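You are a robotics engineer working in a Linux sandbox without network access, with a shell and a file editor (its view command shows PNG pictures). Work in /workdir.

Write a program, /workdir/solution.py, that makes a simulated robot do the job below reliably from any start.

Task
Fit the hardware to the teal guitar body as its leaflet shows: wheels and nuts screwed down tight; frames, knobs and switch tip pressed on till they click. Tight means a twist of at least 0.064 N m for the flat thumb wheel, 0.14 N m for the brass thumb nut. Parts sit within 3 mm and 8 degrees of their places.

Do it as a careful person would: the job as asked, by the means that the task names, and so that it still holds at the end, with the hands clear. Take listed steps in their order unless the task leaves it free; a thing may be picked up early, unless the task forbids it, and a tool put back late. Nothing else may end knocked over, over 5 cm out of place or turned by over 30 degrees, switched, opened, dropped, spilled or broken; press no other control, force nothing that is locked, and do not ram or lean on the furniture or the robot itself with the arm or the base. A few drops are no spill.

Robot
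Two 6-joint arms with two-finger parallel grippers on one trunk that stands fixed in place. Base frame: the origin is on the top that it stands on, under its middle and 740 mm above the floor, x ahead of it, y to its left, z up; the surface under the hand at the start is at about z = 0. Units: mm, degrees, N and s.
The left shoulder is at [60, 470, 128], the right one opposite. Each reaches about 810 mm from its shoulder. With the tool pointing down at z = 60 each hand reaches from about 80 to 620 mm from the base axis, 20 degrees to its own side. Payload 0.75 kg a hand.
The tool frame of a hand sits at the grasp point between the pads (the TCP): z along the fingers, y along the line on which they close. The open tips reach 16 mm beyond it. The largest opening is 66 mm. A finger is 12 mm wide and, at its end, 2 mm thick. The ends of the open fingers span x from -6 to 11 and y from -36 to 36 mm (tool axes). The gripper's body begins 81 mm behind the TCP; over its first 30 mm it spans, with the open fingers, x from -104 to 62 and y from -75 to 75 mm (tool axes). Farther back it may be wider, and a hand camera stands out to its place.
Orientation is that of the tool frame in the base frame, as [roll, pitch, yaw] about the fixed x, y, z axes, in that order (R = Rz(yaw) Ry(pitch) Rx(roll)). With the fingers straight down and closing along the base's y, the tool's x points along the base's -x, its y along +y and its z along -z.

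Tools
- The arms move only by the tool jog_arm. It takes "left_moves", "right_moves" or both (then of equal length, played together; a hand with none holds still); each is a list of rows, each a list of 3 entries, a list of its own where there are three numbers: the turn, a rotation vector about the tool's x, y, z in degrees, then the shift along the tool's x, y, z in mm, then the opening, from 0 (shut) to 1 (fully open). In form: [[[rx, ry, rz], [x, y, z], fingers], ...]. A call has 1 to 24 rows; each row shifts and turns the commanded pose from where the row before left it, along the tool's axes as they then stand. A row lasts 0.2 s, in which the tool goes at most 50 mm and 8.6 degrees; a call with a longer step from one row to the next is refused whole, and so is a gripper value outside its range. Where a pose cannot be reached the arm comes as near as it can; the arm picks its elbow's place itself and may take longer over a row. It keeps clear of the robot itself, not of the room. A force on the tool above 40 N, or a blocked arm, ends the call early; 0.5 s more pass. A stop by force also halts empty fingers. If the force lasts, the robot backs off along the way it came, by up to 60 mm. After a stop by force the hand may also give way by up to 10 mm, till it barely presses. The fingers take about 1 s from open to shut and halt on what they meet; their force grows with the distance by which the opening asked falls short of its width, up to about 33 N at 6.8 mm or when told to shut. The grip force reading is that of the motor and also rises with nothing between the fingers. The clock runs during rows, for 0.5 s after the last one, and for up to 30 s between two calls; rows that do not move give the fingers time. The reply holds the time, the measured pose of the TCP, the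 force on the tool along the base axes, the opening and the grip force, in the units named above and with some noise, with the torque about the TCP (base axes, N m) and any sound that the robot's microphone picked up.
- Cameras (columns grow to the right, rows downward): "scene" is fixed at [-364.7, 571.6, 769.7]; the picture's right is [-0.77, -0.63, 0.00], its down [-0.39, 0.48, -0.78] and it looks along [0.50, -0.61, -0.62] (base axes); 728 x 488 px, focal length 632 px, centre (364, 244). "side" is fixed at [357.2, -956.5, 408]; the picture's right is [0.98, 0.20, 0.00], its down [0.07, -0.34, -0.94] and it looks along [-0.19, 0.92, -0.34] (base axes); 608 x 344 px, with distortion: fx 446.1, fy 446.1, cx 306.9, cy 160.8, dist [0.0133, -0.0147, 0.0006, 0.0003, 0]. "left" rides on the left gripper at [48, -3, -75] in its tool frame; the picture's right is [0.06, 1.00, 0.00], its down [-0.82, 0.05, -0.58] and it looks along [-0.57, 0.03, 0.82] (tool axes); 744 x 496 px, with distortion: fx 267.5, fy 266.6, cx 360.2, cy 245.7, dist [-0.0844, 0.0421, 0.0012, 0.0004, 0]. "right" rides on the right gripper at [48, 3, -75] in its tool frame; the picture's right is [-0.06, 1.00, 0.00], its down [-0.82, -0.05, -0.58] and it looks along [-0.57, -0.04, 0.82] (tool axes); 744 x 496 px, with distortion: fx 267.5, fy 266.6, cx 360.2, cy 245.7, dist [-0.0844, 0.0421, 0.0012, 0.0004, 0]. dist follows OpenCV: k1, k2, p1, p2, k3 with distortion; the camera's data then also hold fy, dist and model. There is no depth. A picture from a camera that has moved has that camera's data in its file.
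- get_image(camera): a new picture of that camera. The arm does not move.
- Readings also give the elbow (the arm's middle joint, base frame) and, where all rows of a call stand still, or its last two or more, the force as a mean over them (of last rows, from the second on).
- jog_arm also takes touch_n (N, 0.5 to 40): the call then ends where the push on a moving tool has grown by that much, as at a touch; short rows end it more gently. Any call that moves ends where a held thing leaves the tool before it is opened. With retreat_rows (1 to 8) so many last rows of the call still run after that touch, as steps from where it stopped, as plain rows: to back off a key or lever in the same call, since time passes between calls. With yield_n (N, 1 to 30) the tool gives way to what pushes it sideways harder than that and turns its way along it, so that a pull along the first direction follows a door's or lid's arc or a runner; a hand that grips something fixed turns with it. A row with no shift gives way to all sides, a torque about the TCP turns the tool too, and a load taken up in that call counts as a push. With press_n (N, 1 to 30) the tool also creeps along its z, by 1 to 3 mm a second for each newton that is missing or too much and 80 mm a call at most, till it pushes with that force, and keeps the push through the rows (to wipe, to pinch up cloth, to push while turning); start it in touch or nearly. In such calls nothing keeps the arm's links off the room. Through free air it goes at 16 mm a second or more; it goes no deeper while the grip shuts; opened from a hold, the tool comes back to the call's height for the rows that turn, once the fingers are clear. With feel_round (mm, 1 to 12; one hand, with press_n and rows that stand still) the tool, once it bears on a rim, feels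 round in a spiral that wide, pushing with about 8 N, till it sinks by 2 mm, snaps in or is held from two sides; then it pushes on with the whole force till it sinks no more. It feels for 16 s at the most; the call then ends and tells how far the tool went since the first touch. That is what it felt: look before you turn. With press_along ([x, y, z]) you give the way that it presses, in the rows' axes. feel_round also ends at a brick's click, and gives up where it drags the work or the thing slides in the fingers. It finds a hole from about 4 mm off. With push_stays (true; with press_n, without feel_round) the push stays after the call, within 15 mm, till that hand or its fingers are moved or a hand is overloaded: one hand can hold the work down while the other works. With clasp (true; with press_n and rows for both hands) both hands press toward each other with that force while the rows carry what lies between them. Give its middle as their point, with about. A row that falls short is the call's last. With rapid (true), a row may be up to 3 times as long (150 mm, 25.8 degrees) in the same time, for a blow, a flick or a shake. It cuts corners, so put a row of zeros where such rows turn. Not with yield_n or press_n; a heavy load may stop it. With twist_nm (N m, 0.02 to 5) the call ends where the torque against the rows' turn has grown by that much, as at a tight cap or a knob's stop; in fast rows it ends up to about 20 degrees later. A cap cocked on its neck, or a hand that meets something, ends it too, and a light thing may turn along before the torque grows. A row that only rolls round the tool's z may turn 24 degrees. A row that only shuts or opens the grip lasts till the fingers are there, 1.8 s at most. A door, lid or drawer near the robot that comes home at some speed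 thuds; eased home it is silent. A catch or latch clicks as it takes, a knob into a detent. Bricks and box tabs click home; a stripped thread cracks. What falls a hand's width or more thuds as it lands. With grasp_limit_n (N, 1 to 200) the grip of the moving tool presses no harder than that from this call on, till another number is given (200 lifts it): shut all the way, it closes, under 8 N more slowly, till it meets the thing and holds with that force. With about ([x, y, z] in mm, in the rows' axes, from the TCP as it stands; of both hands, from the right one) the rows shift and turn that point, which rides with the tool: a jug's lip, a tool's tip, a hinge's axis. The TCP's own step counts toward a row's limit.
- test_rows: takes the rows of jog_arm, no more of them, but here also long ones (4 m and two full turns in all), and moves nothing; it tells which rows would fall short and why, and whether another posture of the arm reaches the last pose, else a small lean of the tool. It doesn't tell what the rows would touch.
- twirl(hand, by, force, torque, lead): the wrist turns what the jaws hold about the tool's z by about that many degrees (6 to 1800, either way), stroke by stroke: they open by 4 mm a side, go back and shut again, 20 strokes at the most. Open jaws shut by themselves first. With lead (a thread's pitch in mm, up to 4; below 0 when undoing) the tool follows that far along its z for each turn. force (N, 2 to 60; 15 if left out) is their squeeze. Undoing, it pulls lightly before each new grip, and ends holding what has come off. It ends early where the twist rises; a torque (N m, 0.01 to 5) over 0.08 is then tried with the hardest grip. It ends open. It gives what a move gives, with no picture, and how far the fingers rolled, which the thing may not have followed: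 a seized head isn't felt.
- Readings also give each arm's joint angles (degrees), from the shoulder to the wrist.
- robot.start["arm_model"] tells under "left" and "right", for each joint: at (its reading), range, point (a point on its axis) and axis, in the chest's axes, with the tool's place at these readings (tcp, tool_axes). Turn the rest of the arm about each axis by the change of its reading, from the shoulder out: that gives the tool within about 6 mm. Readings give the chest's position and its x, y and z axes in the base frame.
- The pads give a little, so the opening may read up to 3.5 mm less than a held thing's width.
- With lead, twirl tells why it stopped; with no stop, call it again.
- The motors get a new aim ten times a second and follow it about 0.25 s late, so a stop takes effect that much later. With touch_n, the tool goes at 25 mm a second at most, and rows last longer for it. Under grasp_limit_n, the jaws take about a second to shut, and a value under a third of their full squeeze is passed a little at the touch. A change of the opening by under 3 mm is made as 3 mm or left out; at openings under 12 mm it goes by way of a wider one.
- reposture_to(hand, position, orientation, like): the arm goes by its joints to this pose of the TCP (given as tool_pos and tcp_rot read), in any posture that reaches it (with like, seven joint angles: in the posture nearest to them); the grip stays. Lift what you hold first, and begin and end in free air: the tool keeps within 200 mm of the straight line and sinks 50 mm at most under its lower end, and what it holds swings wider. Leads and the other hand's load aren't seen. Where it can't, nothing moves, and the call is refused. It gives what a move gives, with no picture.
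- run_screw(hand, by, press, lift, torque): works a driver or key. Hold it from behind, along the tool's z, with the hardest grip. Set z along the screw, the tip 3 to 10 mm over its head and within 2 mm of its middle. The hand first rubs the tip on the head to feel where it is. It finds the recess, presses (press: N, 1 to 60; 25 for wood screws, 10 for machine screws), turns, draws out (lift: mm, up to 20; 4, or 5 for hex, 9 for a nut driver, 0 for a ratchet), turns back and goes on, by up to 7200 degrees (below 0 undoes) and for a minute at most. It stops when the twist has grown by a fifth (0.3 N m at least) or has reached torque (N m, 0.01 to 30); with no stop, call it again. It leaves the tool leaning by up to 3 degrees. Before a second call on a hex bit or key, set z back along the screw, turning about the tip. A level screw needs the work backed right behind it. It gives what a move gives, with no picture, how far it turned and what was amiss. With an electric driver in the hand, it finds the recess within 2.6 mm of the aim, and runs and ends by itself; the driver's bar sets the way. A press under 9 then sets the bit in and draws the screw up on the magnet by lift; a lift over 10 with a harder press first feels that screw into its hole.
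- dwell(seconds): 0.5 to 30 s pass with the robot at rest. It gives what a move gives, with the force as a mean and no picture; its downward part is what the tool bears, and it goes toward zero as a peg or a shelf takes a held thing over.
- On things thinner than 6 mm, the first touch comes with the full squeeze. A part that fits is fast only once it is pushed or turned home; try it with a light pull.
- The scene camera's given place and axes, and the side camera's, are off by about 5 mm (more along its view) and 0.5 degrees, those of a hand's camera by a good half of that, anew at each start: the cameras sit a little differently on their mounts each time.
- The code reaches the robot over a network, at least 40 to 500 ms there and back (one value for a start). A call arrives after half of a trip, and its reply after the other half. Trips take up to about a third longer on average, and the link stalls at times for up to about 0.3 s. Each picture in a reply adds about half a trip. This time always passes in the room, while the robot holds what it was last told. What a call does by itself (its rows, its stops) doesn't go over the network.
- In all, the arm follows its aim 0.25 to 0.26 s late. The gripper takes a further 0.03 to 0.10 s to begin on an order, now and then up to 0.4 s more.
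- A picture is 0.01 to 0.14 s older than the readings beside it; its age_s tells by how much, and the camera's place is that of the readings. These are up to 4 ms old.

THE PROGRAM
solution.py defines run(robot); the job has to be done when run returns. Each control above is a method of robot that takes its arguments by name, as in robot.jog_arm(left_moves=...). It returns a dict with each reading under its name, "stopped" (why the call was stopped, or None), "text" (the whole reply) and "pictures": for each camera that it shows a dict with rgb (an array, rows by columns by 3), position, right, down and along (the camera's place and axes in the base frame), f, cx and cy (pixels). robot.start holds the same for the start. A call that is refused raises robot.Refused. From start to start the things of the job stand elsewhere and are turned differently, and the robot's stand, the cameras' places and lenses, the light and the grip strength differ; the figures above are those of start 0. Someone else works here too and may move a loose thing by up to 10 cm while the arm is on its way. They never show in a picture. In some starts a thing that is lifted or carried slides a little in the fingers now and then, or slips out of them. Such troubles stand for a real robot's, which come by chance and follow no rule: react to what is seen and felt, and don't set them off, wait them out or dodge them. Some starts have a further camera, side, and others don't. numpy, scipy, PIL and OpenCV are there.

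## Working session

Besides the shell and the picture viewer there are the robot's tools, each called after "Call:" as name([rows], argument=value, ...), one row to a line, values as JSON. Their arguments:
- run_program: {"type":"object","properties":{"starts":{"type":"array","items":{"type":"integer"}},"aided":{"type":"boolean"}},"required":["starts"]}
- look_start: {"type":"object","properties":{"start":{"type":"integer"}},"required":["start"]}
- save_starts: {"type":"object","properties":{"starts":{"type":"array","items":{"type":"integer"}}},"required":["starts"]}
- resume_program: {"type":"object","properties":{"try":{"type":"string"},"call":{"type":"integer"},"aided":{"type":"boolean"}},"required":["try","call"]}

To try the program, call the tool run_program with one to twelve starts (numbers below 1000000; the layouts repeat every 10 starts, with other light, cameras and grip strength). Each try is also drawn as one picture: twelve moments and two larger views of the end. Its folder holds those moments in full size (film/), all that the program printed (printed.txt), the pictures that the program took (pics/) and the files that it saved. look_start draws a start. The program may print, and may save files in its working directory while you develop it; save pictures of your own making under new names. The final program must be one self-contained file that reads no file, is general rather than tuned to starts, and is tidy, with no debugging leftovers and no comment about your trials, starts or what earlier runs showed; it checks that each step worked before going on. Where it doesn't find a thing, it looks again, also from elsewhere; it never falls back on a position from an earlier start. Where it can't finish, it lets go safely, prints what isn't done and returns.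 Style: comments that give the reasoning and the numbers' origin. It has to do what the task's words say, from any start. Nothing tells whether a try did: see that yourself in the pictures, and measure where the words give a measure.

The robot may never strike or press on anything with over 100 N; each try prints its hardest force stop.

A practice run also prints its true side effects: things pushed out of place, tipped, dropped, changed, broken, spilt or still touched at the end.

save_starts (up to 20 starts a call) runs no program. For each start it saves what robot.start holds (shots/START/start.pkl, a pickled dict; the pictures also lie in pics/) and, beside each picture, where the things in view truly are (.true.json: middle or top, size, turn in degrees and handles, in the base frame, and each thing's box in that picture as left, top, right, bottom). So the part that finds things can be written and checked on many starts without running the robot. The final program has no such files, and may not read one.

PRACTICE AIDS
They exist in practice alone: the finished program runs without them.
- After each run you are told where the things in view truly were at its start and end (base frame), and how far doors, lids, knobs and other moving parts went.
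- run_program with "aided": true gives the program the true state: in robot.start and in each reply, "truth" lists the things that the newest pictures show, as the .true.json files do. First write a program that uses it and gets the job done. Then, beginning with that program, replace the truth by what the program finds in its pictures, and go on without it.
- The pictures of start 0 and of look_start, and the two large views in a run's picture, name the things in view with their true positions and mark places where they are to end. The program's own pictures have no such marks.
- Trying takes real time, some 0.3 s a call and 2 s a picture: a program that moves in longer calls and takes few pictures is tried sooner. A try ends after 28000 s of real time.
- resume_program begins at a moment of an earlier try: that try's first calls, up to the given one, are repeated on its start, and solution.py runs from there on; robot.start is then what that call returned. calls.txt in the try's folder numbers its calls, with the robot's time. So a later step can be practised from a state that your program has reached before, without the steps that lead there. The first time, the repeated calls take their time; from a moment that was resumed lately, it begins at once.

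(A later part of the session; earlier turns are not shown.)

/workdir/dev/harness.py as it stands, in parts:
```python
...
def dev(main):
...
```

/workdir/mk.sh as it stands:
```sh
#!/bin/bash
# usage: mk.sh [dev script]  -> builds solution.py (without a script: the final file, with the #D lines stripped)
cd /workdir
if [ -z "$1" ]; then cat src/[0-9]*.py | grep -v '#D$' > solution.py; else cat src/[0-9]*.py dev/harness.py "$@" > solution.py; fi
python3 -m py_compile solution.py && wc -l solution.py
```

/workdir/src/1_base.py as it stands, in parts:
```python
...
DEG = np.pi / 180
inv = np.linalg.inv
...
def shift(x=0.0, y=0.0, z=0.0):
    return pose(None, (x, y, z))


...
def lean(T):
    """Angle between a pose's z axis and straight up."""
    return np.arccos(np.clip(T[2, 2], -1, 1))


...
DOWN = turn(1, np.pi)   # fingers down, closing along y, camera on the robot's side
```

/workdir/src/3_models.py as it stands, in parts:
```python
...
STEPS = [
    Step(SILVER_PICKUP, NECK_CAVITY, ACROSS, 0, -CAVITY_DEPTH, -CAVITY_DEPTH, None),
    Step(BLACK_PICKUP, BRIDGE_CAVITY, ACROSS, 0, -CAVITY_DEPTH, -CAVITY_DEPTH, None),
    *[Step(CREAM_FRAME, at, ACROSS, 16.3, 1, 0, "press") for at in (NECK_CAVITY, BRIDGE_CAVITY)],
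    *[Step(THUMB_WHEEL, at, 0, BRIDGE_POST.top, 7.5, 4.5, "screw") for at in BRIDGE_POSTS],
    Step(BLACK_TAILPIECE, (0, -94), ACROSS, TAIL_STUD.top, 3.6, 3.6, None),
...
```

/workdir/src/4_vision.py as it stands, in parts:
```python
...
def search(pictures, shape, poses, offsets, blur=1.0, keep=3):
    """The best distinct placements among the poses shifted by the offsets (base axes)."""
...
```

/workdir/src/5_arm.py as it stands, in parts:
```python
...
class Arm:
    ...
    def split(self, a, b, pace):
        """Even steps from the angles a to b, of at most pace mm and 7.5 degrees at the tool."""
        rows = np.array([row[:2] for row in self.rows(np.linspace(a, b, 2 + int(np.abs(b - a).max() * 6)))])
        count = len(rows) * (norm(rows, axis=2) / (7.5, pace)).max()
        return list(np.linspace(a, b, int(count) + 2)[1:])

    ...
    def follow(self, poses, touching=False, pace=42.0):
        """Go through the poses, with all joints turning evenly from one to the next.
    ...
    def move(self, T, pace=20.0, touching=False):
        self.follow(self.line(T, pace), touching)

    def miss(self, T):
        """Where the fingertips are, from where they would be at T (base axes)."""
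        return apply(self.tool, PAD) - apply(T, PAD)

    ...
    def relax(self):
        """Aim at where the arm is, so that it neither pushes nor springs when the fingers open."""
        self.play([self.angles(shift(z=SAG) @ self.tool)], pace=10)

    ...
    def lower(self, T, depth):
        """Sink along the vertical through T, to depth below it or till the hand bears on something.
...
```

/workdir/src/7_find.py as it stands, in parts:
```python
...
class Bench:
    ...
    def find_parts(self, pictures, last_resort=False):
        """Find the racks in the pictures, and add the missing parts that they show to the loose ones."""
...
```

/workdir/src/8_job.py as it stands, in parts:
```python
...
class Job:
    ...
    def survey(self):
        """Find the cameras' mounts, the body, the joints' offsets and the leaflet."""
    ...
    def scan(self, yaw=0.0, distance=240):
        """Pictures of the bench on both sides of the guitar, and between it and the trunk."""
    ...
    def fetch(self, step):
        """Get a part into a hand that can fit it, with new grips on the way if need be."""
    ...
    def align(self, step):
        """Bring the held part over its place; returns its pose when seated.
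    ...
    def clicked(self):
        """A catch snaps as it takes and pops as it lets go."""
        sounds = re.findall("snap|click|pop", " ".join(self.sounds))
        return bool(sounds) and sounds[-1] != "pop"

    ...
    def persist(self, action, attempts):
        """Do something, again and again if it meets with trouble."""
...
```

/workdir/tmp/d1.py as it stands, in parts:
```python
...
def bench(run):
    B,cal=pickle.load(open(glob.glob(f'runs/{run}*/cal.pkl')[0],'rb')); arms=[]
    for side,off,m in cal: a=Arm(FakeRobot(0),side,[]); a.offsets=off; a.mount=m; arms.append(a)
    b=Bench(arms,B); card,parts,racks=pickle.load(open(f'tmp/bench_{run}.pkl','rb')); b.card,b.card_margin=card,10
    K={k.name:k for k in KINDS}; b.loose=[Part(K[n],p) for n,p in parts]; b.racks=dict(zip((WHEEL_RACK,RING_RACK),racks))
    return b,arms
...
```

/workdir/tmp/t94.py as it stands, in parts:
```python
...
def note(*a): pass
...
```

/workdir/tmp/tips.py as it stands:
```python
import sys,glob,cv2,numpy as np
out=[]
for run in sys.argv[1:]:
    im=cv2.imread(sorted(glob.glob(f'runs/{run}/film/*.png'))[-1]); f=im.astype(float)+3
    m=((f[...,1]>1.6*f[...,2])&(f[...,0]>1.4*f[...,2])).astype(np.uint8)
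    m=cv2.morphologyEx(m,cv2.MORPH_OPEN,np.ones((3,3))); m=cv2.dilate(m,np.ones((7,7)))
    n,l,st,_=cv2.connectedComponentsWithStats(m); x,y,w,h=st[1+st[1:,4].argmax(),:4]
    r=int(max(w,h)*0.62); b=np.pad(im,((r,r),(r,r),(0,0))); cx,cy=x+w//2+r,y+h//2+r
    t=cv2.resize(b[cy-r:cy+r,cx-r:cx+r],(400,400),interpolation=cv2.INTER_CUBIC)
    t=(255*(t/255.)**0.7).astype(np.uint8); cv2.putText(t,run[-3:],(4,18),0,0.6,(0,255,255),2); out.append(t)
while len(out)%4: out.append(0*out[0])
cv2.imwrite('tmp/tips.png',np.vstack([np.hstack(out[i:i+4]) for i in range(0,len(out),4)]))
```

```bash
cd /workdir && for r in 050_start243 050_start263; do echo == $r; grep -v '^\[[0-9]*\]    ' runs/$r/notes.txt | awk '/===== 12/{f=1} /===== 13/{f=0} f' | awk '/tip left/{g=1} g' | grep -v '  body\|=====\|reset\|at grip\|test_rows' | cut -c1-150; done; python3 tmp/tips.py $(ls runs | grep ^050)
```

```text
== 050_start243
[990] plan switch tip left 2.3 (149.9 -59.5 0.0|0.0 0.0 -105.0) tool (155.9 -59.5 22.0|0.0 15.0 0.0) fit 
[993] spot (0.37 -2.05 -0.40|0.00 0.00 0.00) z -0.4 0.74 48 
[996] spot (0.15 0.11 -0.54|0.00 0.00 -0.00) z -0.9 0.76 48 
[1001] shut 11.3 [-0.58 -0.07 -0.63]
[1005] in hand (-0.05 -0.01 -0.20|-0.16 0.19 -0.04) 0.83 30 w 11.3
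[1007] in hand (-0.08 -0.02 -0.16|-0.11 0.06 -0.03) 0.85 60 w 11.3
[1009] in hand (-0.12 -0.02 -0.07|-0.09 -0.02 -0.02) 0.83 90 w 11.3
[1010] hover [-0.36 -0.81  2.79]
[1015]   <  press_n=5 feel_round=3 press_along=[-0.24 -0.02  0.97] the left went: [-8.2, -5.1, -13.4] | row 10: sank [cmd=meas]
[1015] felt [-12.44  -7.55 -14.67] [-0.51  1.76  6.84]
[1015] lowered [-12.44  -7.55 -14.67] of 10.3 
[1015] TROUBLE it did not go onto its place
[1019] in hand (-0.29 0.06 -0.97|0.02 0.21 -0.00) 0.17 30 w 11.1
[1020] in hand (-0.31 0.05 -1.01|0.02 0.23 -0.00) 0.13 30 w 11.1
[1022] in hand (3.51 -0.08 -3.24|0.04 23.18 -0.02) 0.83 23 w 11.1
[1027] put down (510.0 360.0 0.0|0.0 0.0 -105.0) sunk -6.1 True
[1030] TROUBLE it has turned in the fingers
[1033] plan switch tip left 0.3 (510.0 359.1 0.0|0.0 0.0 -105.0) tool (512.9 358.3 23.2|0.0 0.0 -15.0) fit 
[1035] spot (0.36 0.92 -0.12|0.00 0.00 0.00) z -0.1 0.91 56 
[1038] spot (-0.38 -0.10 0.38|0.00 0.00 -0.00) z 0.3 0.98 57 
[1044] shut 11.1 [ 1.26 -0.31 -0.93]
[1047] in hand (-0.34 0.04 0.25|0.01 0.05 0.01) 0.85 26 w 11.1
[1049] in hand (-0.34 0.04 0.24|0.01 0.08 0.01) 0.83 52 w 11.1
[1051] in hand (-1.69 0.13 3.21|-0.08 1.47 -0.01) 0.9 72 w 11.1
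[1054] hover [ 0.34 -0.6   5.63]
[1059] lowered [-0.32  0.94 -5.01] of 10.3 
[1060] push 12 [-1.61  1.89 -0.92] [-2.84  2.9  12.04] 11.1 []
[1061] push 16 [-2.02  2.39 -1.42] [ 1.95 -2.24 18.93] 11.1 []
[1062] push 20 [-4.34  4.31 -9.06] [ 1.82 -3.02 18.02] 10.6 []
[1062] TROUBLE it has slid off its place
[1066] in hand (-0.69 0.04 -1.37|-0.19 -0.85 -0.00) 0.65 23 w 10.6
[1068] in hand (-0.70 0.06 -1.31|-0.18 -0.82 -0.00) 0.67 46 w 10.6
[1070] in hand (-0.72 0.06 -1.33|-0.16 -0.81 -0.00) 0.7 69 w 10.6
[1072] hover [0.49 0.39 3.53]
[1079] lowered [ -1.24   2.15 -12.67] of 10.3 
[1080] push 12 [ 0.03 -0.01  0.  ] [ 1.   -2.28 13.2 ] 10.6 []
[1081] push 16 [ 0.06  0.07 -0.09] [ 4.4  -5.43 17.82] 10.6 []
[1082] push 20 [ 0.06  0.17 -0.09] [ 0.88 -1.54 20.38] 10.6 []
[1083] push 24 [ 0.06  0.17 -0.09] [ 1.91 -2.89 24.89] 10.6 []
[1084] push 28 [-0.92  1.43 -6.05] [ 3.84 -5.05 24.93] 10.5 []
[1084] TROUBLE it did not click
[1088] in hand (-0.25 0.08 -1.60|0.07 -25.66 -0.01) 0.52 21 w 10.5
[1089] in hand (2.59 -0.04 -8.37|-0.15 -10.01 -0.08) 0.77 26 w 10.5
[1091] in hand (0.10 -0.09 -3.92|-0.15 -5.40 -0.01) 0.96 25 w 10.5
[1098] put down (270.0 360.0 0.0|0.0 0.0 -120.0) sunk -5.6 False
[1101] TROUBLE it has turned in the fingers
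[1104] plan switch tip left 0.3 (268.8 359.9 0.0|0.0 0.0 -120.0) tool (271.4 358.4 23.2|-0.0 0.0 -30.0) fit 
[1106] spot (0.17 1.90 0.65|0.00 0.00 0.00) z 0.6 1.09 57 
[1109] spot (-0.39 -0.03 0.61|0.00 0.00 0.00) z 1.3 0.9 57 
[1114] shut 11.1 [-0.95 -0.58 -0.32]
[1117] in hand (-0.29 -0.01 0.51|-0.07 -0.00 0.00) 0.79 29 w 11.1
[1119] in hand (-0.27 -0.00 0.53|-0.04 0.02 0.00) 0.78 58 w 11.1
[1121] in hand (-0.25 -0.00 0.53|-0.04 0.09 0.00) 0.78 87 w 11.1
[1123] hover [-0.18  0.52  3.17]
[1128]   <  heard: snap
[1131] lowered [  0.8   -0.15 -13.08] of 10.3 
== 050_start263
[945] plan switch tip left 1.7 (150.6 0.8 0.0|0.0 0.0 -105.0) tool (156.4 2.4 22.0|-0.0 15.0 15.0) fit 
[948] spot (1.37 -2.94 -0.15|0.00 0.00 0.00) z -0.2 0.99 47 
[951] spot (0.00 0.49 -0.35|0.00 0.00 0.00) z -0.5 0.84 48 
[956] shut 11.6 [-1.47 -0.43  0.09]
[960] in hand (-0.32 0.03 0.41|0.06 0.67 0.01) 0.81 32 w 11.6
[962] in hand (-0.19 -0.01 0.05|0.05 0.80 0.02) 0.92 62 w 11.6
[964] in hand (-0.19 -0.01 0.01|0.02 0.78 0.01) 0.89 93 w 11.6
[967] hover [-0.83  0.87  1.43]
[970]   <  press_n=5 feel_round=3 press_along=[-0.24 -0.01  0.97] the left went: [-5.1, 2.6, -8.9] | row 10: sank [cmd=meas]
[970] felt [-7.74  3.79 -7.56] [-0.23  0.87  7.03]
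[970] lowered [-7.74  3.79 -7.56] of 10.3 
[970] TROUBLE it did not go onto its place
[974] in hand (-0.08 0.11 0.24|-0.14 0.76 -0.06) 0.82 33 w 11.6
[976] in hand (0.04 0.06 -0.10|-0.04 0.97 -0.02) 0.84 64 w 11.6
[978] in hand (0.03 0.06 -0.14|-0.06 0.95 -0.03) 0.81 96 w 11.6
[982] hover [-1.07 -1.31  1.42]
[985]   <  press_n=5 feel_round=3 press_along=[-0.22 -0.02  0.98] the left went: [-3.5, 4.9, -0.3]
[986] felt [-3.58  3.    0.74] [-2.   1.8  7.5]
[990] lowered [-15.02  -0.35 -17.03] of 10.3 
[990] TROUBLE it did not go onto its place
[994] in hand (-7.65 -0.06 1.66|-0.04 -19.40 0.05) 0.5 28 w 11.6
[996] in hand (-0.06 -0.02 0.00|0.00 -0.01 0.02) 0.5 56 w 11.6
[998] in hand (-0.06 -0.02 -0.05|-0.00 -0.04 0.02) 0.48 84 w 11.6
[999] in hand (-0.09 -0.04 -0.07|-0.02 -0.24 0.04) 0.43 28 w 11.6
[1001] in hand (-0.18 0.08 0.04|0.07 0.08 -0.05) 0.32 28 w 11.6
[1010] put down (270.0 420.0 0.0|0.0 0.0 -105.0) sunk 7.3 True
[1013] TROUBLE it has turned in the fingers
[1016] plan switch tip left 0.4 (270.6 420.3 0.0|0.0 0.0 -105.0) tool (273.5 419.6 23.2|0.0 0.0 -15.0) fit 
[1018] spot (-3.46 -1.68 -0.36|0.00 0.00 0.00) z -0.4 0.52 56 
[1021] spot (0.19 -0.45 -0.16|0.00 0.00 0.00) z -0.5 0.47 57 
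[1026] shut 11.2 [ 0.14 -0.89 -0.72]
[1029] in hand (0.58 -0.04 0.83|0.08 1.29 -0.01) 0.52 27 w 11.2
[1031] in hand (0.60 -0.03 0.94|0.10 1.28 -0.01) 0.46 56 w 11.2
[1032] in hand (0.63 -0.02 0.95|0.05 1.28 -0.01) 0.36 28 w 11.2
[1034] in hand (0.29 0.07 0.28|0.12 0.93 0.01) 0.32 25 w 11.2
[1040] put down (510.0 360.0 0.0|0.0 0.0 -105.0) sunk 0.1 True
[1043] TROUBLE it has turned in the fingers
[1046] plan switch tip left 0.3 (510.9 358.7 0.0|0.0 0.0 -105.0) tool (513.8 357.9 23.2|0.0 0.0 -15.0) fit 
[1048] spot (0.87 -0.09 0.05|0.00 0.00 -0.00) z 0.1 0.34 57 
[1063] seek switch tip ['(498.3 361.1 6.2|89.9 -0.0 74.8)'] 
[1064] plan switch tip left 13.5 (498.3 361.1 6.2|89.9 -0.0 74.8) tool (518.0 355.8 16.4|0.0 34.9 -15.2) regrip (510.0 240.0 0.0|0.0 0.0 165.0)
[1066] spot (-1.03 0.18 -0.95|0.02 0.95 -0.00) z -0.3 0.98 31 
[1069] spot (-0.13 -0.15 0.01|-0.00 -0.72 0.00) z -0.2 1.18 31 
[1076] shut 11.2 [ 0.34 -0.94  1.44]
[1078] in hand (0.96 0.11 -0.63|-0.12 -0.08 0.11) 0.89 18 w 11.2
[1081] in hand (0.12 -0.14 -0.24|0.17 0.07 -0.18) 0.72 18 w 11.2
[1088] put down (510.0 240.0 0.0|0.0 0.0 165.0) sunk -3.0 True
[1092] plan switch tip left 0.3 (509.9 239.2 0.0|0.0 0.0 165.0) tool (512.8 238.4 23.2|-0.0 0.0 -15.0) fit 
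[1094] spot (-1.15 -1.11 0.01|0.00 0.00 0.00) z 0.0 0.94 56 
[1097] spot (-0.12 0.05 0.47|0.00 0.00 0.00) z 0.5 0.98 57 
[1103] shut 11.2 [-0.13 -0.17 -2.  ]
[1106] in hand (0.02 -0.01 0.36|-0.14 0.39 0.00) 0.8 25 w 11.2
[1108] in hand (-0.02 -0.00 0.41|-0.09 0.37 0.00) 0.76 50 w 11.2
[1110] in hand (-0.02 0.00 0.42|-0.10 0.41 0.00) 0.75 75 w 11.2
[1114] hover [ 0.67 -1.43  5.97]
[1120]   <  heard: snap
[1121] lowered [  0.71  -0.26 -14.16] of 10.3 
```

```bash
cd /workdir && cat > tmp/tipstat.py <<'EOF'
import glob,re,collections,numpy as np,sys
rows=[]
for f in sorted(glob.glob('runs/0[2-5]*_start*/notes.txt')):
    r=f.split('/')[1]
    if int(r[:3])<27: continue
    L=[l for l in open(f).read().split('\n') if not re.match(r'\[\d+\]    ',l)]; on=False; plan=None; k=0
    for i,l in enumerate(L):
        if '=====' in l: on='switch tip' in l
        if not on: continue
        m=re.match(r'\[\d+\] plan switch tip (\w+) .* tool \(.*\|(\S+) (\S+) (\S+)\) fit',l)
        if m: plan=(m[1],round(float(m[3])),round(float(m[4]))); k=0
        m=re.match(r'\[\d+\] hover \[(.*)\]',l)
        if m and plan:
            k+=1; h=np.array(m[1].split(),float); seq=[]
            for x in L[i+1:]:
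                if '=====' in x or 'hover' in x: break
                seq.append(x)
            s=' '.join(seq); felt='felt' in s; ok='TROUBLE' not in s
            low=re.search(r'lowered \[(.*?)\]',s); low=np.array(low[1].split(),float) if low else np.zeros(3)
            hands=[x for x in L[i-8:i] if 'in hand' in x]; ih=re.search(r'\((\S+) (\S+) (\S+)\|\S+ (\S+)',hands[-1]).groups()
            rows.append((r,plan,k,h,felt,ok,low,np.array(ih,float)))
C=collections.defaultdict(lambda:collections.Counter())
for r,plan,k,h,felt,ok,low,ih in rows:
    C[(plan[0],plan[1])]['direct' if ok and not felt else 'felt' if ok else 'FAIL']+=1
for k in sorted(C): print(k,dict(C[k]))
if len(sys.argv)>1:
  for r,plan,k,h,felt,ok,low,ih in rows:
    if plan[1]>=10 or not ok or felt: print(r[:3],r[9:],plan[1:],k,h[:2].round(1),'direct' if ok and not felt else 'felt' if ok else 'FAIL',low.round(1),ih[[0,2,3]].round(1))
EOF
python3 tmp/tipstat.py; cat tmp/tips.py | head -20
```

```text
('left', -5) {'FAIL': 1, 'felt': 1}
('left', 0) {'direct': 17, 'FAIL': 10, 'felt': 2}
('left', 5) {'felt': 1}
('left', 10) {'direct': 10, 'FAIL': 1, 'felt': 5}
('left', 15) {'direct': 25, 'felt': 25, 'FAIL': 15}
('left', 20) {'felt': 1}
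import sys,glob,cv2,numpy as np
out=[]
for run in sys.argv[1:]:
    im=cv2.imread(sorted(glob.glob(f'runs/{run}/film/*.png'))[-1]); f=im.astype(float)+3
    m=((f[...,1]>1.6*f[...,2])&(f[...,0]>1.4*f[...,2])).astype(np.uint8)
    m=cv2.morphologyEx(m,cv2.MORPH_OPEN,np.ones((3,3))); m=cv2.dilate(m,np.ones((7,7)))
    n,l,st,_=cv2.connectedComponentsWithStats(m); x,y,w,h=st[1+st[1:,4].argmax(),:4]
    r=int(max(w,h)*0.62); b=np.pad(im,((r,r),(r,r),(0,0))); cx,cy=x+w//2+r,y+h//2+r
    t=cv2.resize(b[cy-r:cy+r,cx-r:cx+r],(400,400),interpolation=cv2.INTER_CUBIC)
    t=(255*(t/255.)**0.7).astype(np.uint8); cv2.putText(t,run[-3:],(4,18),0,0.6,(0,255,255),2); out.append(t)
while len(out)%4: out.append(0*out[0])
cv2.imwrite('tmp/tips.png',np.vstack([np.hstack(out[i:i+4]) for i in range(0,len(out),4)]))
```

View /workdir/tmp/tips.png

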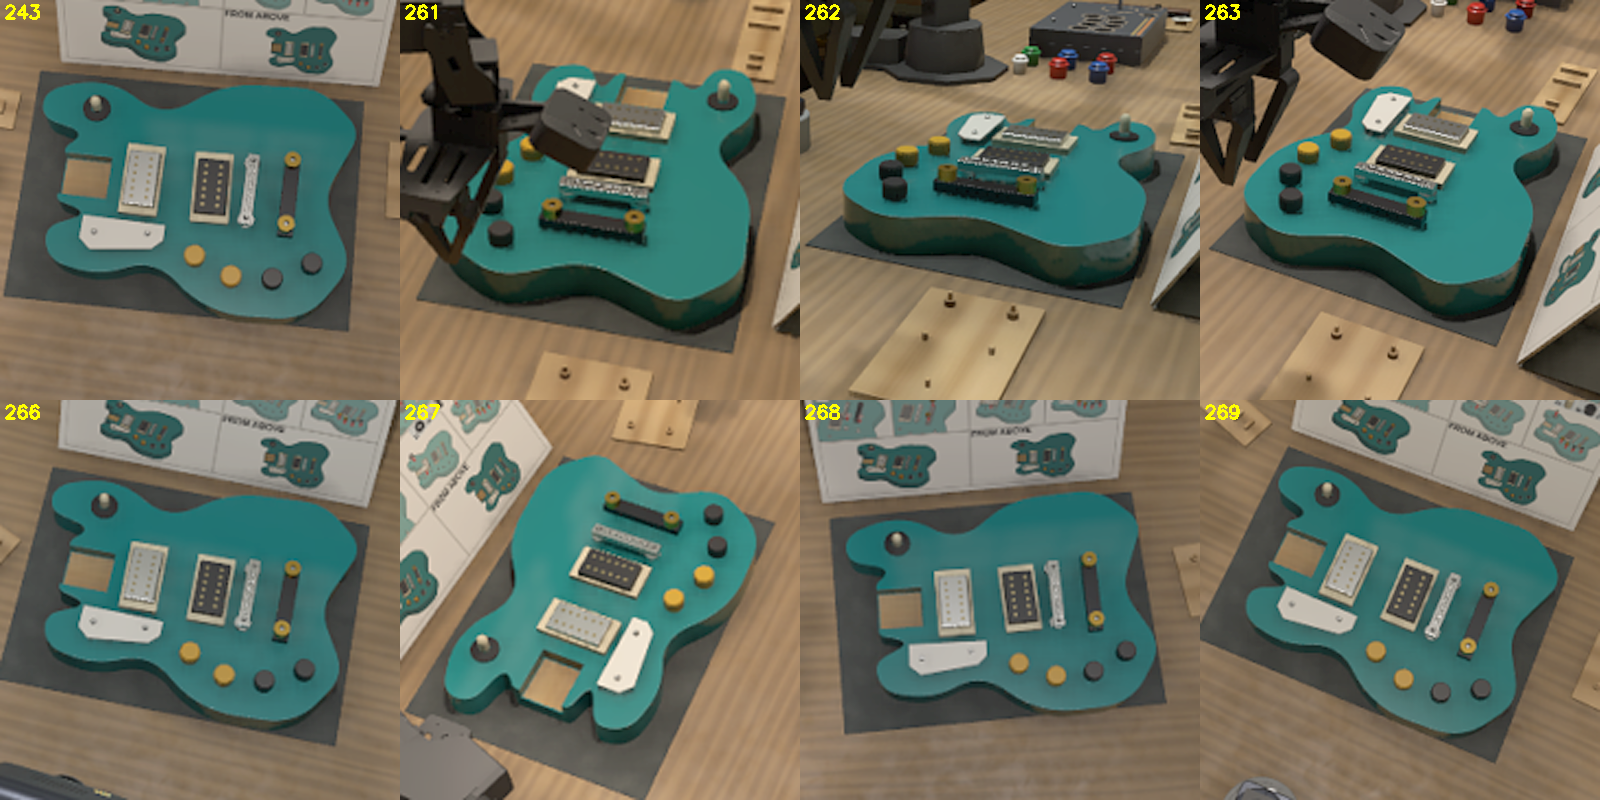

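```bash
cd /workdir && cat >> tmp/tipstat.py <<'EOF'
for name,sel in (('0',lambda p:p[1]<=5),('10',lambda p:p[1]==10),('15',lambda p:p[1]>=15)):
    for out in ('direct','felt','FAIL'):
        R=[x for x in rows if sel(x[1]) and out==('direct' if x[5] and not x[4] else 'felt' if x[5] else 'FAIL')]
        if R:
            H=np.array([x[3] for x in R]); Lo=np.array([x[6] for x in R])
            print(name,out,len(R),'hover',H.mean(0).round(2),H.std(0).round(2),'low',np.median(Lo,0).round(2),Lo.std(0).round(2))
print([ (x[0][9:],x[1][2],*x[6].round(1).tolist()) for x in rows if x[1][1]>=15 and x[4] and x[5]])
print([ (x[0][9:],x[1][1],x[2],*x[6].round(0).tolist()) for x in rows if not x[5]])
EOF
python3 tmp/tipstat.py | tail -12; grep -n 'TIP =' -A6 src/3_models.py | head -12; grep -n 'Step(SWITCH_TIP' src/3_models.py;  grep -n -i 'switch' src/3_models.py | head
```

```text
('left', 20) {'felt': 1}
0 direct 17 hover [ 0.11 -0.15  3.37] [0.56 0.53 1.36] low [ -0.03  -0.02 -10.44] [0.42 0.5  2.  ]
0 felt 4 hover [ 0.12 -0.48  4.14] [0.55 0.88 1.02] low [ 0.89  0.08 -8.46] [1.32 0.98 2.93]
0 FAIL 11 hover [ 0.3  -0.09  3.34] [0.54 0.57 1.15] low [-0.52  0.94 -6.07] [1.74 2.04 3.23]
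10 direct 10 hover [ 0.25 -0.54  3.56] [0.67 0.75 1.58] low [  0.11  -0.3  -10.93] [0.62 0.65 1.85]
10 felt 5 hover [ 0.34 -0.5   3.66] [0.94 0.78 1.38] low [ 0.18  0.69 -7.63] [0.75 0.66 1.53]
10 FAIL 1 hover [-0.12  0.18  1.27] [0. 0. 0.] low [-3.22  6.08 -4.98] [0. 0. 0.]
15 direct 25 hover [-0.12 -0.05  3.27] [0.53 0.8  1.41] low [  0.38   0.22 -10.92] [0.78 0.76 1.32]
15 felt 26 hover [ 0.16 -0.25  3.48] [0.84 0.51 1.38] low [ -0.19   0.62 -11.39] [1.03 1.18 1.74]
15 FAIL 15 hover [-0.31 -0.31  3.  ] [0.56 0.54 1.04] low [-6.64  2.9  -5.19] [4.84 3.89 5.83]
[('90', 15, 0.6, -0.7, -11.4), ('91', 15, 1.0, -1.3, -11.9), ('93', 15, -0.6, 2.3, -9.9), ('100', 15, 0.5, 1.8, -11.8), ('104', 15, -1.4, 1.2, -12.4), ('108', 15, 0.4, 0.7, -7.1), ('111', 15, -1.4, -0.3, -11.2), ('113', 15, 0.5, 2.1, -10.1), ('123', 15, 2.0, -0.0, -10.1), ('138', 15, -0.5, 1.4, -11.9), ('140', 15, -1.5, -0.6, -8.1), ('141', 15, 1.6, -0.1, -6.9), ('144', 0, 0.2, 0.1, -11.4), ('170', 15, -2.0, 1.2, -11.9), ('200', 15, -1.4, 0.5, -12.4), ('208', 0, 0.3, -1.9, -11.4), ('213', 15, -0.6, -0.8, -11.3), ('221', 15, 0.4, 1.5, -11.1), ('224', -30, -0.3, 1.2, -12.7), ('228', 15, -0.1, -1.6, -11.4), ('231', 15, -1.2, 1.6, -11.7), ('233', 15, -0.8, 1.6, -10.8), ('235', 15, 0.8, 1.8, -8.1), ('238', 15, 1.3, -1.0, -7.0), ('267', 15, -0.9, 0.6, -11.4), ('268', 15, -1.1, 0.8, -12.7)]
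[('93', 15, 1, -5.0, 3.0, 1.0), ('101', -5, 1, 1.0, -0.0, -4.0), ('110', 15, 1, -4.0, 3.0, -0.0), ('110', 15, 2, 2.0, -4.0, -1.0), ('110', 15, 3, -7.0, 3.0, -4.0), ('111', 15, 1, -8.0, 7.0, -6.0), ('127', 10, 1, -3.0, 6.0, -5.0), ('134', 0, 1, -4.0, 7.0, -14.0), ('134', 0, 1, 1.0, 1.0, -6.0), ('134', 0, 1, -3.0, 5.0, -9.0), ('136', 0, 1, -4.0, 3.0, -8.0), ('135', 0, 1, -0.0, 0.0, -4.0), ('136', 0, 1, -1.0, 1.0, -5.0), ('137', 0, 1, -2.0, 0.0, -6.0), ('177', 15, 1, -7.0, 3.0, -5.0), ('215', 0, 1, -0.0, 0.0, -6.0), ('223', 15, 1, -7.0, 1.0, -7.0), ('235', 15, 1, -5.0, 3.0, -0.0), ('238', 15, 1, -12.0, 4.0, -15.0), ('251', 15, 1, 3.0, -6.0, -6.0), ('251', 15, 2, -2.0, 3.0, 0.0), ('251', 15, 3, -3.0, 4.0, 0.0), ('243', 15, 1, -12.0, -8.0, -15.0), ('243', 0, 1, -0.0, 1.0, -5.0), ('243', 0, 2, -1.0, 2.0, -13.0), ('263', 15, 1, -8.0, 4.0, -8.0), ('263', 15, 2, -15.0, -0.0, -17.0)]
100:TIP = Shape([Cylinder(6.3, 0, 16.5, edges="foot sides"),
101-             Cone(6.3, 16.5, 21, edges="top sides", top_radius=3.55)], [], [along_circle(2.3, 0)])
102-
103-# width lies between the jaws and grip is the pads' height over the underside.  spins counts the
104-# turns about z that leave a part the same; a round one is tried in 24.  colour is what tint()
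105-# gives for it, clarity is the share of its edges that a close picture shows as a rule, and perch
106-# is its height over the board of its rack.
--
121:SWITCH_TIP = Kind("switch tip", TIP, 12.6, 21, 11, ROUND, (0.4, 0.25), 0.82, 0)
122-# Large things are sought first, as a small shape can match a piece of one.
123-KINDS = [PICKGUARD, BLACK_TAILPIECE, SILVER_PICKUP, BLACK_PICKUP, CREAM_FRAME, SILVER_BRIDGE,
124-         SWITCH_RING, BLACK_KNOB, GOLD_KNOB, THUMB_WHEEL, THUMB_NUT, SWITCH_TIP]
154:    Step(SWITCH_TIP, SWITCH, 0, SWITCH_LEVER.top, 8.3, 7.5, "press"),
5:# top face in the middle of the bridge cavity, y toward the neck and x toward the switch side.
28:SWITCH = (90, 156)
35:SWITCH_LEVER = Post(6.0, 7.5, 2.15, 18.6)
50:                         (GUARD_PIN, GUARD_PINS), (SWITCH_LEVER, [SWITCH])):
116:SWITCH_RING = Kind("switch ring", RING, 34.8, 3, 3, ROUND, BLACK, 0.75, 8)
121:SWITCH_TIP = Kind("switch tip", TIP, 12.6, 21, 11, ROUND, (0.4, 0.25), 0.82, 0)
124:         SWITCH_RING, BLACK_KNOB, GOLD_KNOB, THUMB_WHEEL, THUMB_NUT, SWITCH_TIP]
152:    Step(SWITCH_RING, SWITCH, 0, SWITCH_LEVER.shoulder, 0, 0, None),
154:    Step(SWITCH_TIP, SWITCH, 0, SWITCH_LEVER.top, 8.3, 7.5, "press"),
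```

```bash
cd /workdir && cp -r src old/src_050; cat > dev/peck.py <<'EOF'
def main(robot):
    job = Job(robot); job.survey(); job.bench.find_parts(job.scan()); step = STEPS[12]
    job.persist(lambda: job.fetch(step), 10)
    ring = [(0, 0)] + [1.4 * np.array([np.cos(a), np.sin(a)]) for a in np.array([90, 210, 330, 150, 270, 30]) * DEG] + [(0, 0)]
    for _ in range(3):
        job.offers = 0
        goal = job.align(step); arm = job.arm
        entry = shift(z=step.entry - step.seat) @ goal @ inv(job.grip)
        note('ROUND slant %.0f' % (lean(entry @ DOWN) / DEG))
        for off in ring:
            T = shift(*off) @ entry
            arm.follow([shift(z=h) @ T for h in (10, 19, 19, 14, 8, 3)])
            h = arm.miss(entry)
            arm.lower(T, 5)
            note('peck', np.array(off, float), h, arm.miss(entry), arm.force)
            if job.clicked(): return
            arm.relax(); arm.move(shift(z=8) @ arm.tool, 8)
        arm.move(shift(z=20) @ arm.tool, 8)
run = dev(main)
EOF
./mk.sh dev/peck.py; python3 - <<'EOF'
exec(open('/workdir/tmp/tipstat.py').read().split('C=coll')[0])
print(sorted(round(-x[6][2],1) for x in rows if x[5]))
EOF
```

```text
2761 solution.py
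[np.float64(2.6), np.float64(6.9), np.float64(6.9), np.float64(6.9), np.float64(7.0), np.float64(7.1), np.float64(7.2), np.float64(7.3), np.float64(7.3), np.float64(7.3), np.float64(7.4), np.float64(7.4), np.float64(7.5), np.float64(7.6), np.float64(7.7), np.float64(8.0), np.float64(8.1), np.float64(8.1), np.float64(8.3), np.float64(8.9), np.float64(9.1), np.float64(9.5), np.float64(9.6), np.float64(9.6), np.float64(9.9), np.float64(9.9), np.float64(10.0), np.float64(10.0), np.float64(10.1), np.float64(10.1), np.float64(10.4), np.float64(10.6), np.float64(10.6), np.float64(10.7), np.float64(10.7), np.float64(10.7), np.float64(10.8), np.float64(10.8), np.float64(10.8), np.float64(10.8), np.float64(10.8), np.float64(10.8), np.float64(10.8), np.float64(10.8), np.float64(10.9), np.float64(10.9), np.float64(10.9), np.float64(10.9), np.float64(11.0), np.float64(11.0), np.float64(11.1), np.float64(11.2), np.float64(11.2), np.float64(11.2), np.float64(11.3), np.float64(11.3), np.float64(11.4), np.float64(11.4), np.float64(11.4), np.float64(11.4), np.float64(11.4), np.float64(11.4), np.float64(11.5), np.float64(11.5), np.float64(11.6), np.float64(11.6), np.float64(11.7), np.float64(11.7), np.float64(11.7), np.float64(11.8), np.float64(11.8), np.float64(11.8), np.float64(11.9), np.float64(11.9), np.float64(11.9), np.float64(11.9), np.float64(12.0), np.float64(12.1), np.float64(12.4), np.float64(12.4), np.float64(12.7), np.float64(12.7), np.float64(12.8), np.float64(13.1), np.float64(13.3), np.float64(13.9), np.float64(14.2)]
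```

Call:
run_program(starts=[263,251,110,235,238,243])

```text
start 263: the program ran to its end; ended at 398 s after 246 calls; force stops 0; side effects: kit tip is still touched; picture: runs/051_start263/film.png
truly, at the start (base frame, mm): silver pickup middle [136.0, 221.0, 17.0], turned -84.0 degrees; black pickup middle [259.0, 302.0, 17.0], turned -7.0 degrees; silver bridge middle [537.0, -322.0, 7.0], turned -69.0 degrees; black tailpiece middle [242.0, -353.0, 6.0], turned -96.0 degrees; black switch ring middle [435.0, 235.0, 16.0], turned -93.0 degrees; white pickguard middle [438.0, 340.0, 16.0], turned -93.0 degrees; cream pickup frame middle [345.0, 242.0, 5.0], turned -91.0 degrees; cream pickup frame middle [566.0, 279.0, 5.0], turned 84.0 degrees; flat thumb wheel middle [365.0, -305.0, 15.0], turned -90.0 degrees; brass thumb nut middle [283.0, -399.0, 6.0], turned 103.0 degrees; flat thumb wheel middle [420.0, -305.0, 15.0], turned -90.0 degrees; brass thumb nut middle [231.0, -453.0, 6.0], turned 74.0 degrees; gold guitar knob middle [133.0, -142.0, 8.0], turned 61.0 degrees; gold guitar knob middle [291.0, -302.0, 8.0], turned -88.0 degrees; black guitar knob middle [9.0, -281.0, 8.0], turned -73.0 degrees; black guitar knob middle [36.0, -175.0, 8.0], turned -143.0 degrees
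truly, at the end (base frame, mm): silver pickup middle [136.0, 221.0, 17.0], turned -84.0 degrees; black pickup middle [259.0, 302.0, 17.0], turned -7.0 degrees; silver bridge middle [537.0, -322.0, 7.0], turned -69.0 degrees; black tailpiece middle [242.0, -353.0, 6.0], turned -96.0 degrees; black switch ring middle [435.0, 235.0, 16.0], turned -93.0 degrees; white pickguard middle [438.0, 340.0, 16.0], turned -93.0 degrees; cream pickup frame middle [345.0, 242.0, 5.0], turned -91.0 degrees; cream pickup frame middle [566.0, 279.0, 5.0], turned 84.0 degrees; flat thumb wheel middle [365.0, -305.0, 15.0], turned -90.0 degrees; brass thumb nut middle [283.0, -399.0, 6.0], turned 103.0 degrees; flat thumb wheel middle [420.0, -305.0, 15.0], turned -90.0 degrees; brass thumb nut middle [231.0, -453.0, 6.0], turned 74.0 degrees; gold guitar knob middle [133.0, -142.0, 8.0], turned 61.0 degrees; gold guitar knob middle [291.0, -302.0, 8.0], turned -88.0 degrees; black guitar knob middle [9.0, -281.0, 8.0], turned -73.0 degrees; black guitar knob middle [36.0, -175.0, 8.0], turned -143.0 degrees

start 251: the program ran to its end; ended at 305 s after 243 calls; force stops 0; side effects: kit tip is still touched; picture: runs/051_start251/film.png
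truly, at the start (base frame, mm): silver pickup middle [317.0, 229.0, 17.0], turned -28.0 degrees; black pickup middle [203.0, 268.0, 17.0], turned -9.0 degrees; silver bridge middle [135.0, -20.0, 7.0], turned 168.0 degrees; black tailpiece middle [255.0, -274.0, 6.0], turned -74.0 degrees; black switch ring middle [450.0, 240.0, 16.0], turned -90.0 degrees; white pickguard middle [448.0, 345.0, 16.0], turned -90.0 degrees; cream pickup frame middle [558.0, 315.0, 5.0], turned 170.0 degrees; cream pickup frame middle [293.0, 336.0, 5.0], turned -142.0 degrees; flat thumb wheel middle [355.0, -311.0, 15.0], turned -92.0 degrees; brass thumb nut middle [544.0, -246.0, 6.0], turned -36.0 degrees; flat thumb wheel middle [410.0, -313.0, 15.0], turned -92.0 degrees; brass thumb nut middle [72.0, -254.0, 6.0], turned 99.0 degrees; gold guitar knob middle [604.0, -350.0, 8.0], turned -155.0 degrees; gold guitar knob middle [47.0, -192.0, 8.0], turned -124.0 degrees; black guitar knob middle [133.0, -267.0, 8.0], turned -155.0 degrees; black guitar knob middle [521.0, -364.0, 8.0], turned -93.0 degrees
truly, at the end (base frame, mm): silver pickup middle [317.0, 229.0, 17.0], turned -28.0 degrees; black pickup middle [203.0, 268.0, 17.0], turned -9.0 degrees; silver bridge middle [135.0, -20.0, 7.0], turned 168.0 degrees; black tailpiece middle [255.0, -274.0, 6.0], turned -74.0 degrees; black switch ring middle [450.0, 240.0, 16.0], turned -90.0 degrees; white pickguard middle [448.0, 345.0, 16.0], turned -90.0 degrees; cream pickup frame middle [558.0, 315.0, 5.0], turned 170.0 degrees; cream pickup frame middle [293.0, 336.0, 5.0], turned -142.0 degrees; flat thumb wheel middle [355.0, -311.0, 15.0], turned -92.0 degrees; brass thumb nut middle [544.0, -246.0, 6.0],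 turned -36.0 degrees; flat thumb wheel middle [410.0, -313.0, 15.0], turned -92.0 degrees; brass thumb nut middle [72.0, -254.0, 6.0], turned 99.0 degrees; gold guitar knob middle [604.0, -350.0, 8.0], turned -155.0 degrees; gold guitar knob middle [47.0, -192.0, 8.0], turned -124.0 degrees; black guitar knob middle [133.0, -267.0, 8.0], turned -155.0 degrees; black guitar knob middle [521.0, -364.0, 8.0], turned -93.0 degrees

start 110: the program ran to its end; ended at 528 s after 403 calls; force stops 0; side effects: kit tip is still touched; picture: runs/051_start110/film.png
truly, at the start (base frame, mm): silver pickup middle [85.0, 195.0, 17.0], turned 68.0 degrees; black pickup middle [299.0, 231.0, 17.0], turned -29.0 degrees; silver bridge middle [535.0, -346.0, 7.0], turned 93.0 degrees; black tailpiece middle [77.0, -309.0, 6.0], turned -106.0 degrees; black switch ring middle [432.0, 236.0, 16.0], turned -91.0 degrees; white pickguard middle [432.0, 341.0, 16.0], turned -91.0 degrees; cream pickup frame middle [195.0, 278.0, 5.0], turned -61.0 degrees; cream pickup frame middle [315.0, 328.0, 5.0], turned -68.0 degrees; flat thumb wheel middle [363.0, -298.0, 15.0], turned -94.0 degrees; brass thumb nut middle [266.0, -422.0, 6.0], turned -98.0 degrees; flat thumb wheel middle [418.0, -302.0, 15.0], turned -94.0 degrees; brass thumb nut middle [332.0, -426.0, 12.0], turned 137.0 degrees; gold guitar knob middle [191.0, -454.0, 8.0], turned -104.0 degrees; gold guitar knob middle [245.0, -258.0, 8.0], turned -179.0 degrees; black guitar knob middle [138.0, -103.0, 8.0], turned 57.0 degrees; black guitar knob middle [520.0, -270.0, 8.0], turned 73.0 degrees
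truly, at the end (base frame, mm): silver pickup middle [85.0, 195.0, 17.0], turned 68.0 degrees; black pickup middle [299.0, 231.0, 17.0], turned -29.0 degrees; silver bridge middle [535.0, -346.0, 7.0], turned 93.0 degrees; black tailpiece middle [77.0, -309.0, 6.0], turned -106.0 degrees; black switch ring middle [432.0, 236.0, 16.0], turned -91.0 degrees; white pickguard middle [432.0, 341.0, 16.0], turned -91.0 degrees; cream pickup frame middle [195.0, 278.0, 5.0], turned -61.0 degrees; cream pickup frame middle [315.0, 328.0, 5.0], turned -68.0 degrees; flat thumb wheel middle [363.0, -298.0, 15.0], turned -94.0 degrees; brass thumb nut middle [266.0, -422.0, 6.0], turned -98.0 degrees; flat thumb wheel middle [418.0, -302.0, 15.0], turned -94.0 degrees; brass thumb nut middle [332.0, -426.0, 12.0], turned 137.0 degrees; gold guitar knob middle [191.0, -454.0, 8.0], turned -104.0 degrees; gold guitar knob middle [245.0, -258.0, 8.0], turned -179.0 degrees; black guitar knob middle [138.0, -103.0, 8.0], turned 57.0 degrees; black guitar knob middle [520.0, -270.0, 8.0], turned 73.0 degrees

start 235: the program ran to its end; ended at 322 s after 274 calls; force stops 0; side effects: kit tip is still touched; picture: runs/051_start235/film.png
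truly, at the start (base frame, mm): silver pickup middle [330.0, 239.0, 17.0], turned -125.0 degrees; black pickup middle [317.0, 393.0, 17.0], turned -52.0 degrees; silver bridge middle [131.0, -138.0, 7.0], turned 157.0 degrees; black tailpiece middle [515.0, -398.0, 6.0], turned 144.0 degrees; black switch ring middle [438.0, 228.0, 16.0], turned -88.0 degrees; white pickguard middle [433.0, 333.0, 16.0], turned -88.0 degrees; cream pickup frame middle [585.0, 360.0, 5.0], turned -134.0 degrees; cream pickup frame middle [147.0, 273.0, 5.0], turned 6.0 degrees; flat thumb wheel middle [365.0, -305.0, 15.0], turned -90.0 degrees; brass thumb nut middle [333.0, -442.0, 10.0], turned 66.0 degrees; flat thumb wheel middle [420.0, -305.0, 15.0], turned -90.0 degrees; brass thumb nut middle [523.0, -179.0, 6.0], turned -91.0 degrees; gold guitar knob middle [221.0, -373.0, 8.0], turned 99.0 degrees; gold guitar knob middle [154.0, -292.0, 8.0], turned 107.0 degrees; black guitar knob middle [213.0, -268.0, 8.0], turned -172.0 degrees; black guitar knob middle [261.0, -317.0, 8.0], turned 140.0 degrees
truly, at the end (base frame, mm): silver pickup middle [330.0, 239.0, 17.0], turned -125.0 degrees; black pickup middle [317.0, 393.0, 17.0], turned -52.0 degrees; silver bridge middle [131.0, -138.0, 7.0], turned 157.0 degrees; black tailpiece middle [515.0, -398.0, 6.0], turned 144.0 degrees; black switch ring middle [438.0, 228.0, 16.0], turned -88.0 degrees; white pickguard middle [433.0, 333.0, 16.0], turned -88.0 degrees; cream pickup frame middle [585.0, 360.0, 5.0], turned -134.0 degrees; cream pickup frame middle [147.0, 273.0, 5.0], turned 6.0 degrees; flat thumb wheel middle [365.0, -305.0, 15.0], turned -90.0 degrees; brass thumb nut middle [333.0, -442.0, 10.0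], turned 66.0 degrees; flat thumb wheel middle [420.0, -305.0, 15.0], turned -90.0 degrees; brass thumb nut middle [523.0, -179.0, 6.0], turned -91.0 degrees; gold guitar knob middle [221.0, -373.0, 8.0], turned 99.0 degrees; gold guitar knob middle [154.0, -292.0, 8.0], turned 107.0 degrees; black guitar knob middle [213.0, -268.0, 8.0], turned -172.0 degrees; black guitar knob middle [261.0, -317.0, 8.0], turned 140.0 degrees

start 238: the program ran to its end; ended at 386 s after 327 calls; force stops 0; side effects: kit tip is still touched; picture: runs/051_start238/film.png
truly, at the start (base frame, mm): silver pickup middle [96.0, 89.0, 17.0], turned -127.0 degrees; black pickup middle [95.0, 297.0, 17.0], turned -166.0 degrees; silver bridge middle [249.0, -443.0, 7.0], turned 172.0 degrees; black tailpiece middle [247.0, -293.0, 6.0], turned 143.0 degrees; black switch ring middle [516.0, 269.0, 16.0], turned -63.0 degrees; white pickguard middle [467.0, 361.0, 16.0], turned -63.0 degrees; cream pickup frame middle [262.0, 274.0, 5.0], turned -91.0 degrees; cream pickup frame middle [375.0, 326.0, 5.0], turned 6.0 degrees; flat thumb wheel middle [332.0, -317.0, 15.0], turned -87.0 degrees; brass thumb nut middle [518.0, -317.0, 6.0], turned 167.0 degrees; flat thumb wheel middle [386.0, -314.0, 15.0], turned -87.0 degrees; brass thumb nut middle [383.0, -448.0, 12.0], turned -165.0 degrees; gold guitar knob middle [27.0, -160.0, 8.0], turned 134.0 degrees; gold guitar knob middle [124.0, -153.0, 8.0], turned -51.0 degrees; black guitar knob middle [172.0, -267.0, 8.0], turned -52.0 degrees; black guitar knob middle [63.0, -291.0, 8.0], turned 115.0 degrees
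truly, at the end (base frame, mm): silver pickup middle [96.0, 89.0, 17.0], turned -127.0 degrees; black pickup middle [95.0, 297.0, 17.0], turned -166.0 degrees; silver bridge middle [249.0, -443.0, 7.0], turned 172.0 degrees; black tailpiece middle [247.0, -293.0, 6.0], turned 143.0 degrees; black switch ring middle [516.0, 269.0, 16.0], turned -63.0 degrees; white pickguard middle [467.0, 361.0, 16.0], turned -63.0 degrees; cream pickup frame middle [262.0, 274.0, 5.0], turned -91.0 degrees; cream pickup frame middle [375.0, 326.0, 5.0], turned 6.0 degrees; flat thumb wheel middle [332.0, -317.0, 15.0], turned -87.0 degrees; brass thumb nut middle [518.0, -317.0, 6.0], turned 167.0 degrees; flat thumb wheel middle [386.0, -314.0, 15.0], turned -87.0 degrees; brass thumb nut middle [383.0, -448.0, 12.0], turned -165.0 degrees; gold guitar knob middle [27.0, -160.0, 8.0], turned 134.0 degrees; gold guitar knob middle [124.0, -153.0, 8.0], turned -51.0 degrees; black guitar knob middle [172.0, -267.0, 8.0], turned -52.0 degrees; black guitar knob middle [63.0, -291.0, 8.0], turned 115.0 degrees

start 243: the program ran to its end; ended at 286 s after 239 calls; force stops 0; side effects: kit tip is still touched; picture: runs/051_start243/film.png
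truly, at the start (base frame, mm): silver pickup middle [136.0, 221.0, 17.0], turned -84.0 degrees; black pickup middle [259.0, 302.0, 17.0], turned -7.0 degrees; silver bridge middle [537.0, -322.0, 7.0], turned -69.0 degrees; black tailpiece middle [242.0, -353.0, 6.0], turned -96.0 degrees; black switch ring middle [434.0, 235.0, 16.0], turned -93.0 degrees; white pickguard middle [438.0, 340.0, 16.0], turned -93.0 degrees; cream pickup frame middle [345.0, 242.0, 5.0], turned -91.0 degrees; cream pickup frame middle [566.0, 279.0, 5.0], turned 84.0 degrees; flat thumb wheel middle [365.0, -305.0, 15.0], turned -90.0 degrees; brass thumb nut middle [283.0, -399.0, 6.0], turned 103.0 degrees; flat thumb wheel middle [420.0, -305.0, 15.0], turned -90.0 degrees; brass thumb nut middle [231.0, -453.0, 6.0], turned 74.0 degrees; gold guitar knob middle [133.0, -142.0, 8.0], turned 61.0 degrees; gold guitar knob middle [291.0, -302.0, 8.0], turned -88.0 degrees; black guitar knob middle [9.0, -281.0, 8.0], turned -73.0 degrees; black guitar knob middle [36.0, -175.0, 8.0], turned -143.0 degrees
truly, at the end (base frame, mm): silver pickup middle [136.0, 221.0, 17.0], turned -84.0 degrees; black pickup middle [259.0, 302.0, 17.0], turned -7.0 degrees; silver bridge middle [537.0, -322.0, 7.0], turned -69.0 degrees; black tailpiece middle [242.0, -353.0, 6.0], turned -96.0 degrees; black switch ring middle [434.0, 235.0, 16.0], turned -93.0 degrees; white pickguard middle [438.0, 340.0, 16.0], turned -93.0 degrees; cream pickup frame middle [345.0, 242.0, 5.0], turned -91.0 degrees; cream pickup frame middle [566.0, 279.0, 5.0], turned 84.0 degrees; flat thumb wheel middle [365.0, -305.0, 15.0], turned -90.0 degrees; brass thumb nut middle [283.0, -399.0, 6.0], turned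 103.0 degrees; flat thumb wheel middle [420.0, -305.0, 15.0], turned -90.0 degrees; brass thumb nut middle [231.0, -453.0, 6.0], turned 74.0 degrees; gold guitar knob middle [133.0, -142.0, 8.0], turned 61.0 degrees; gold guitar knob middle [291.0, -302.0, 8.0], turned -88.0 degrees; black guitar knob middle [9.0, -281.0, 8.0], turned -73.0 degrees; black guitar knob middle [36.0, -175.0, 8.0], turned -143.0 degrees
```

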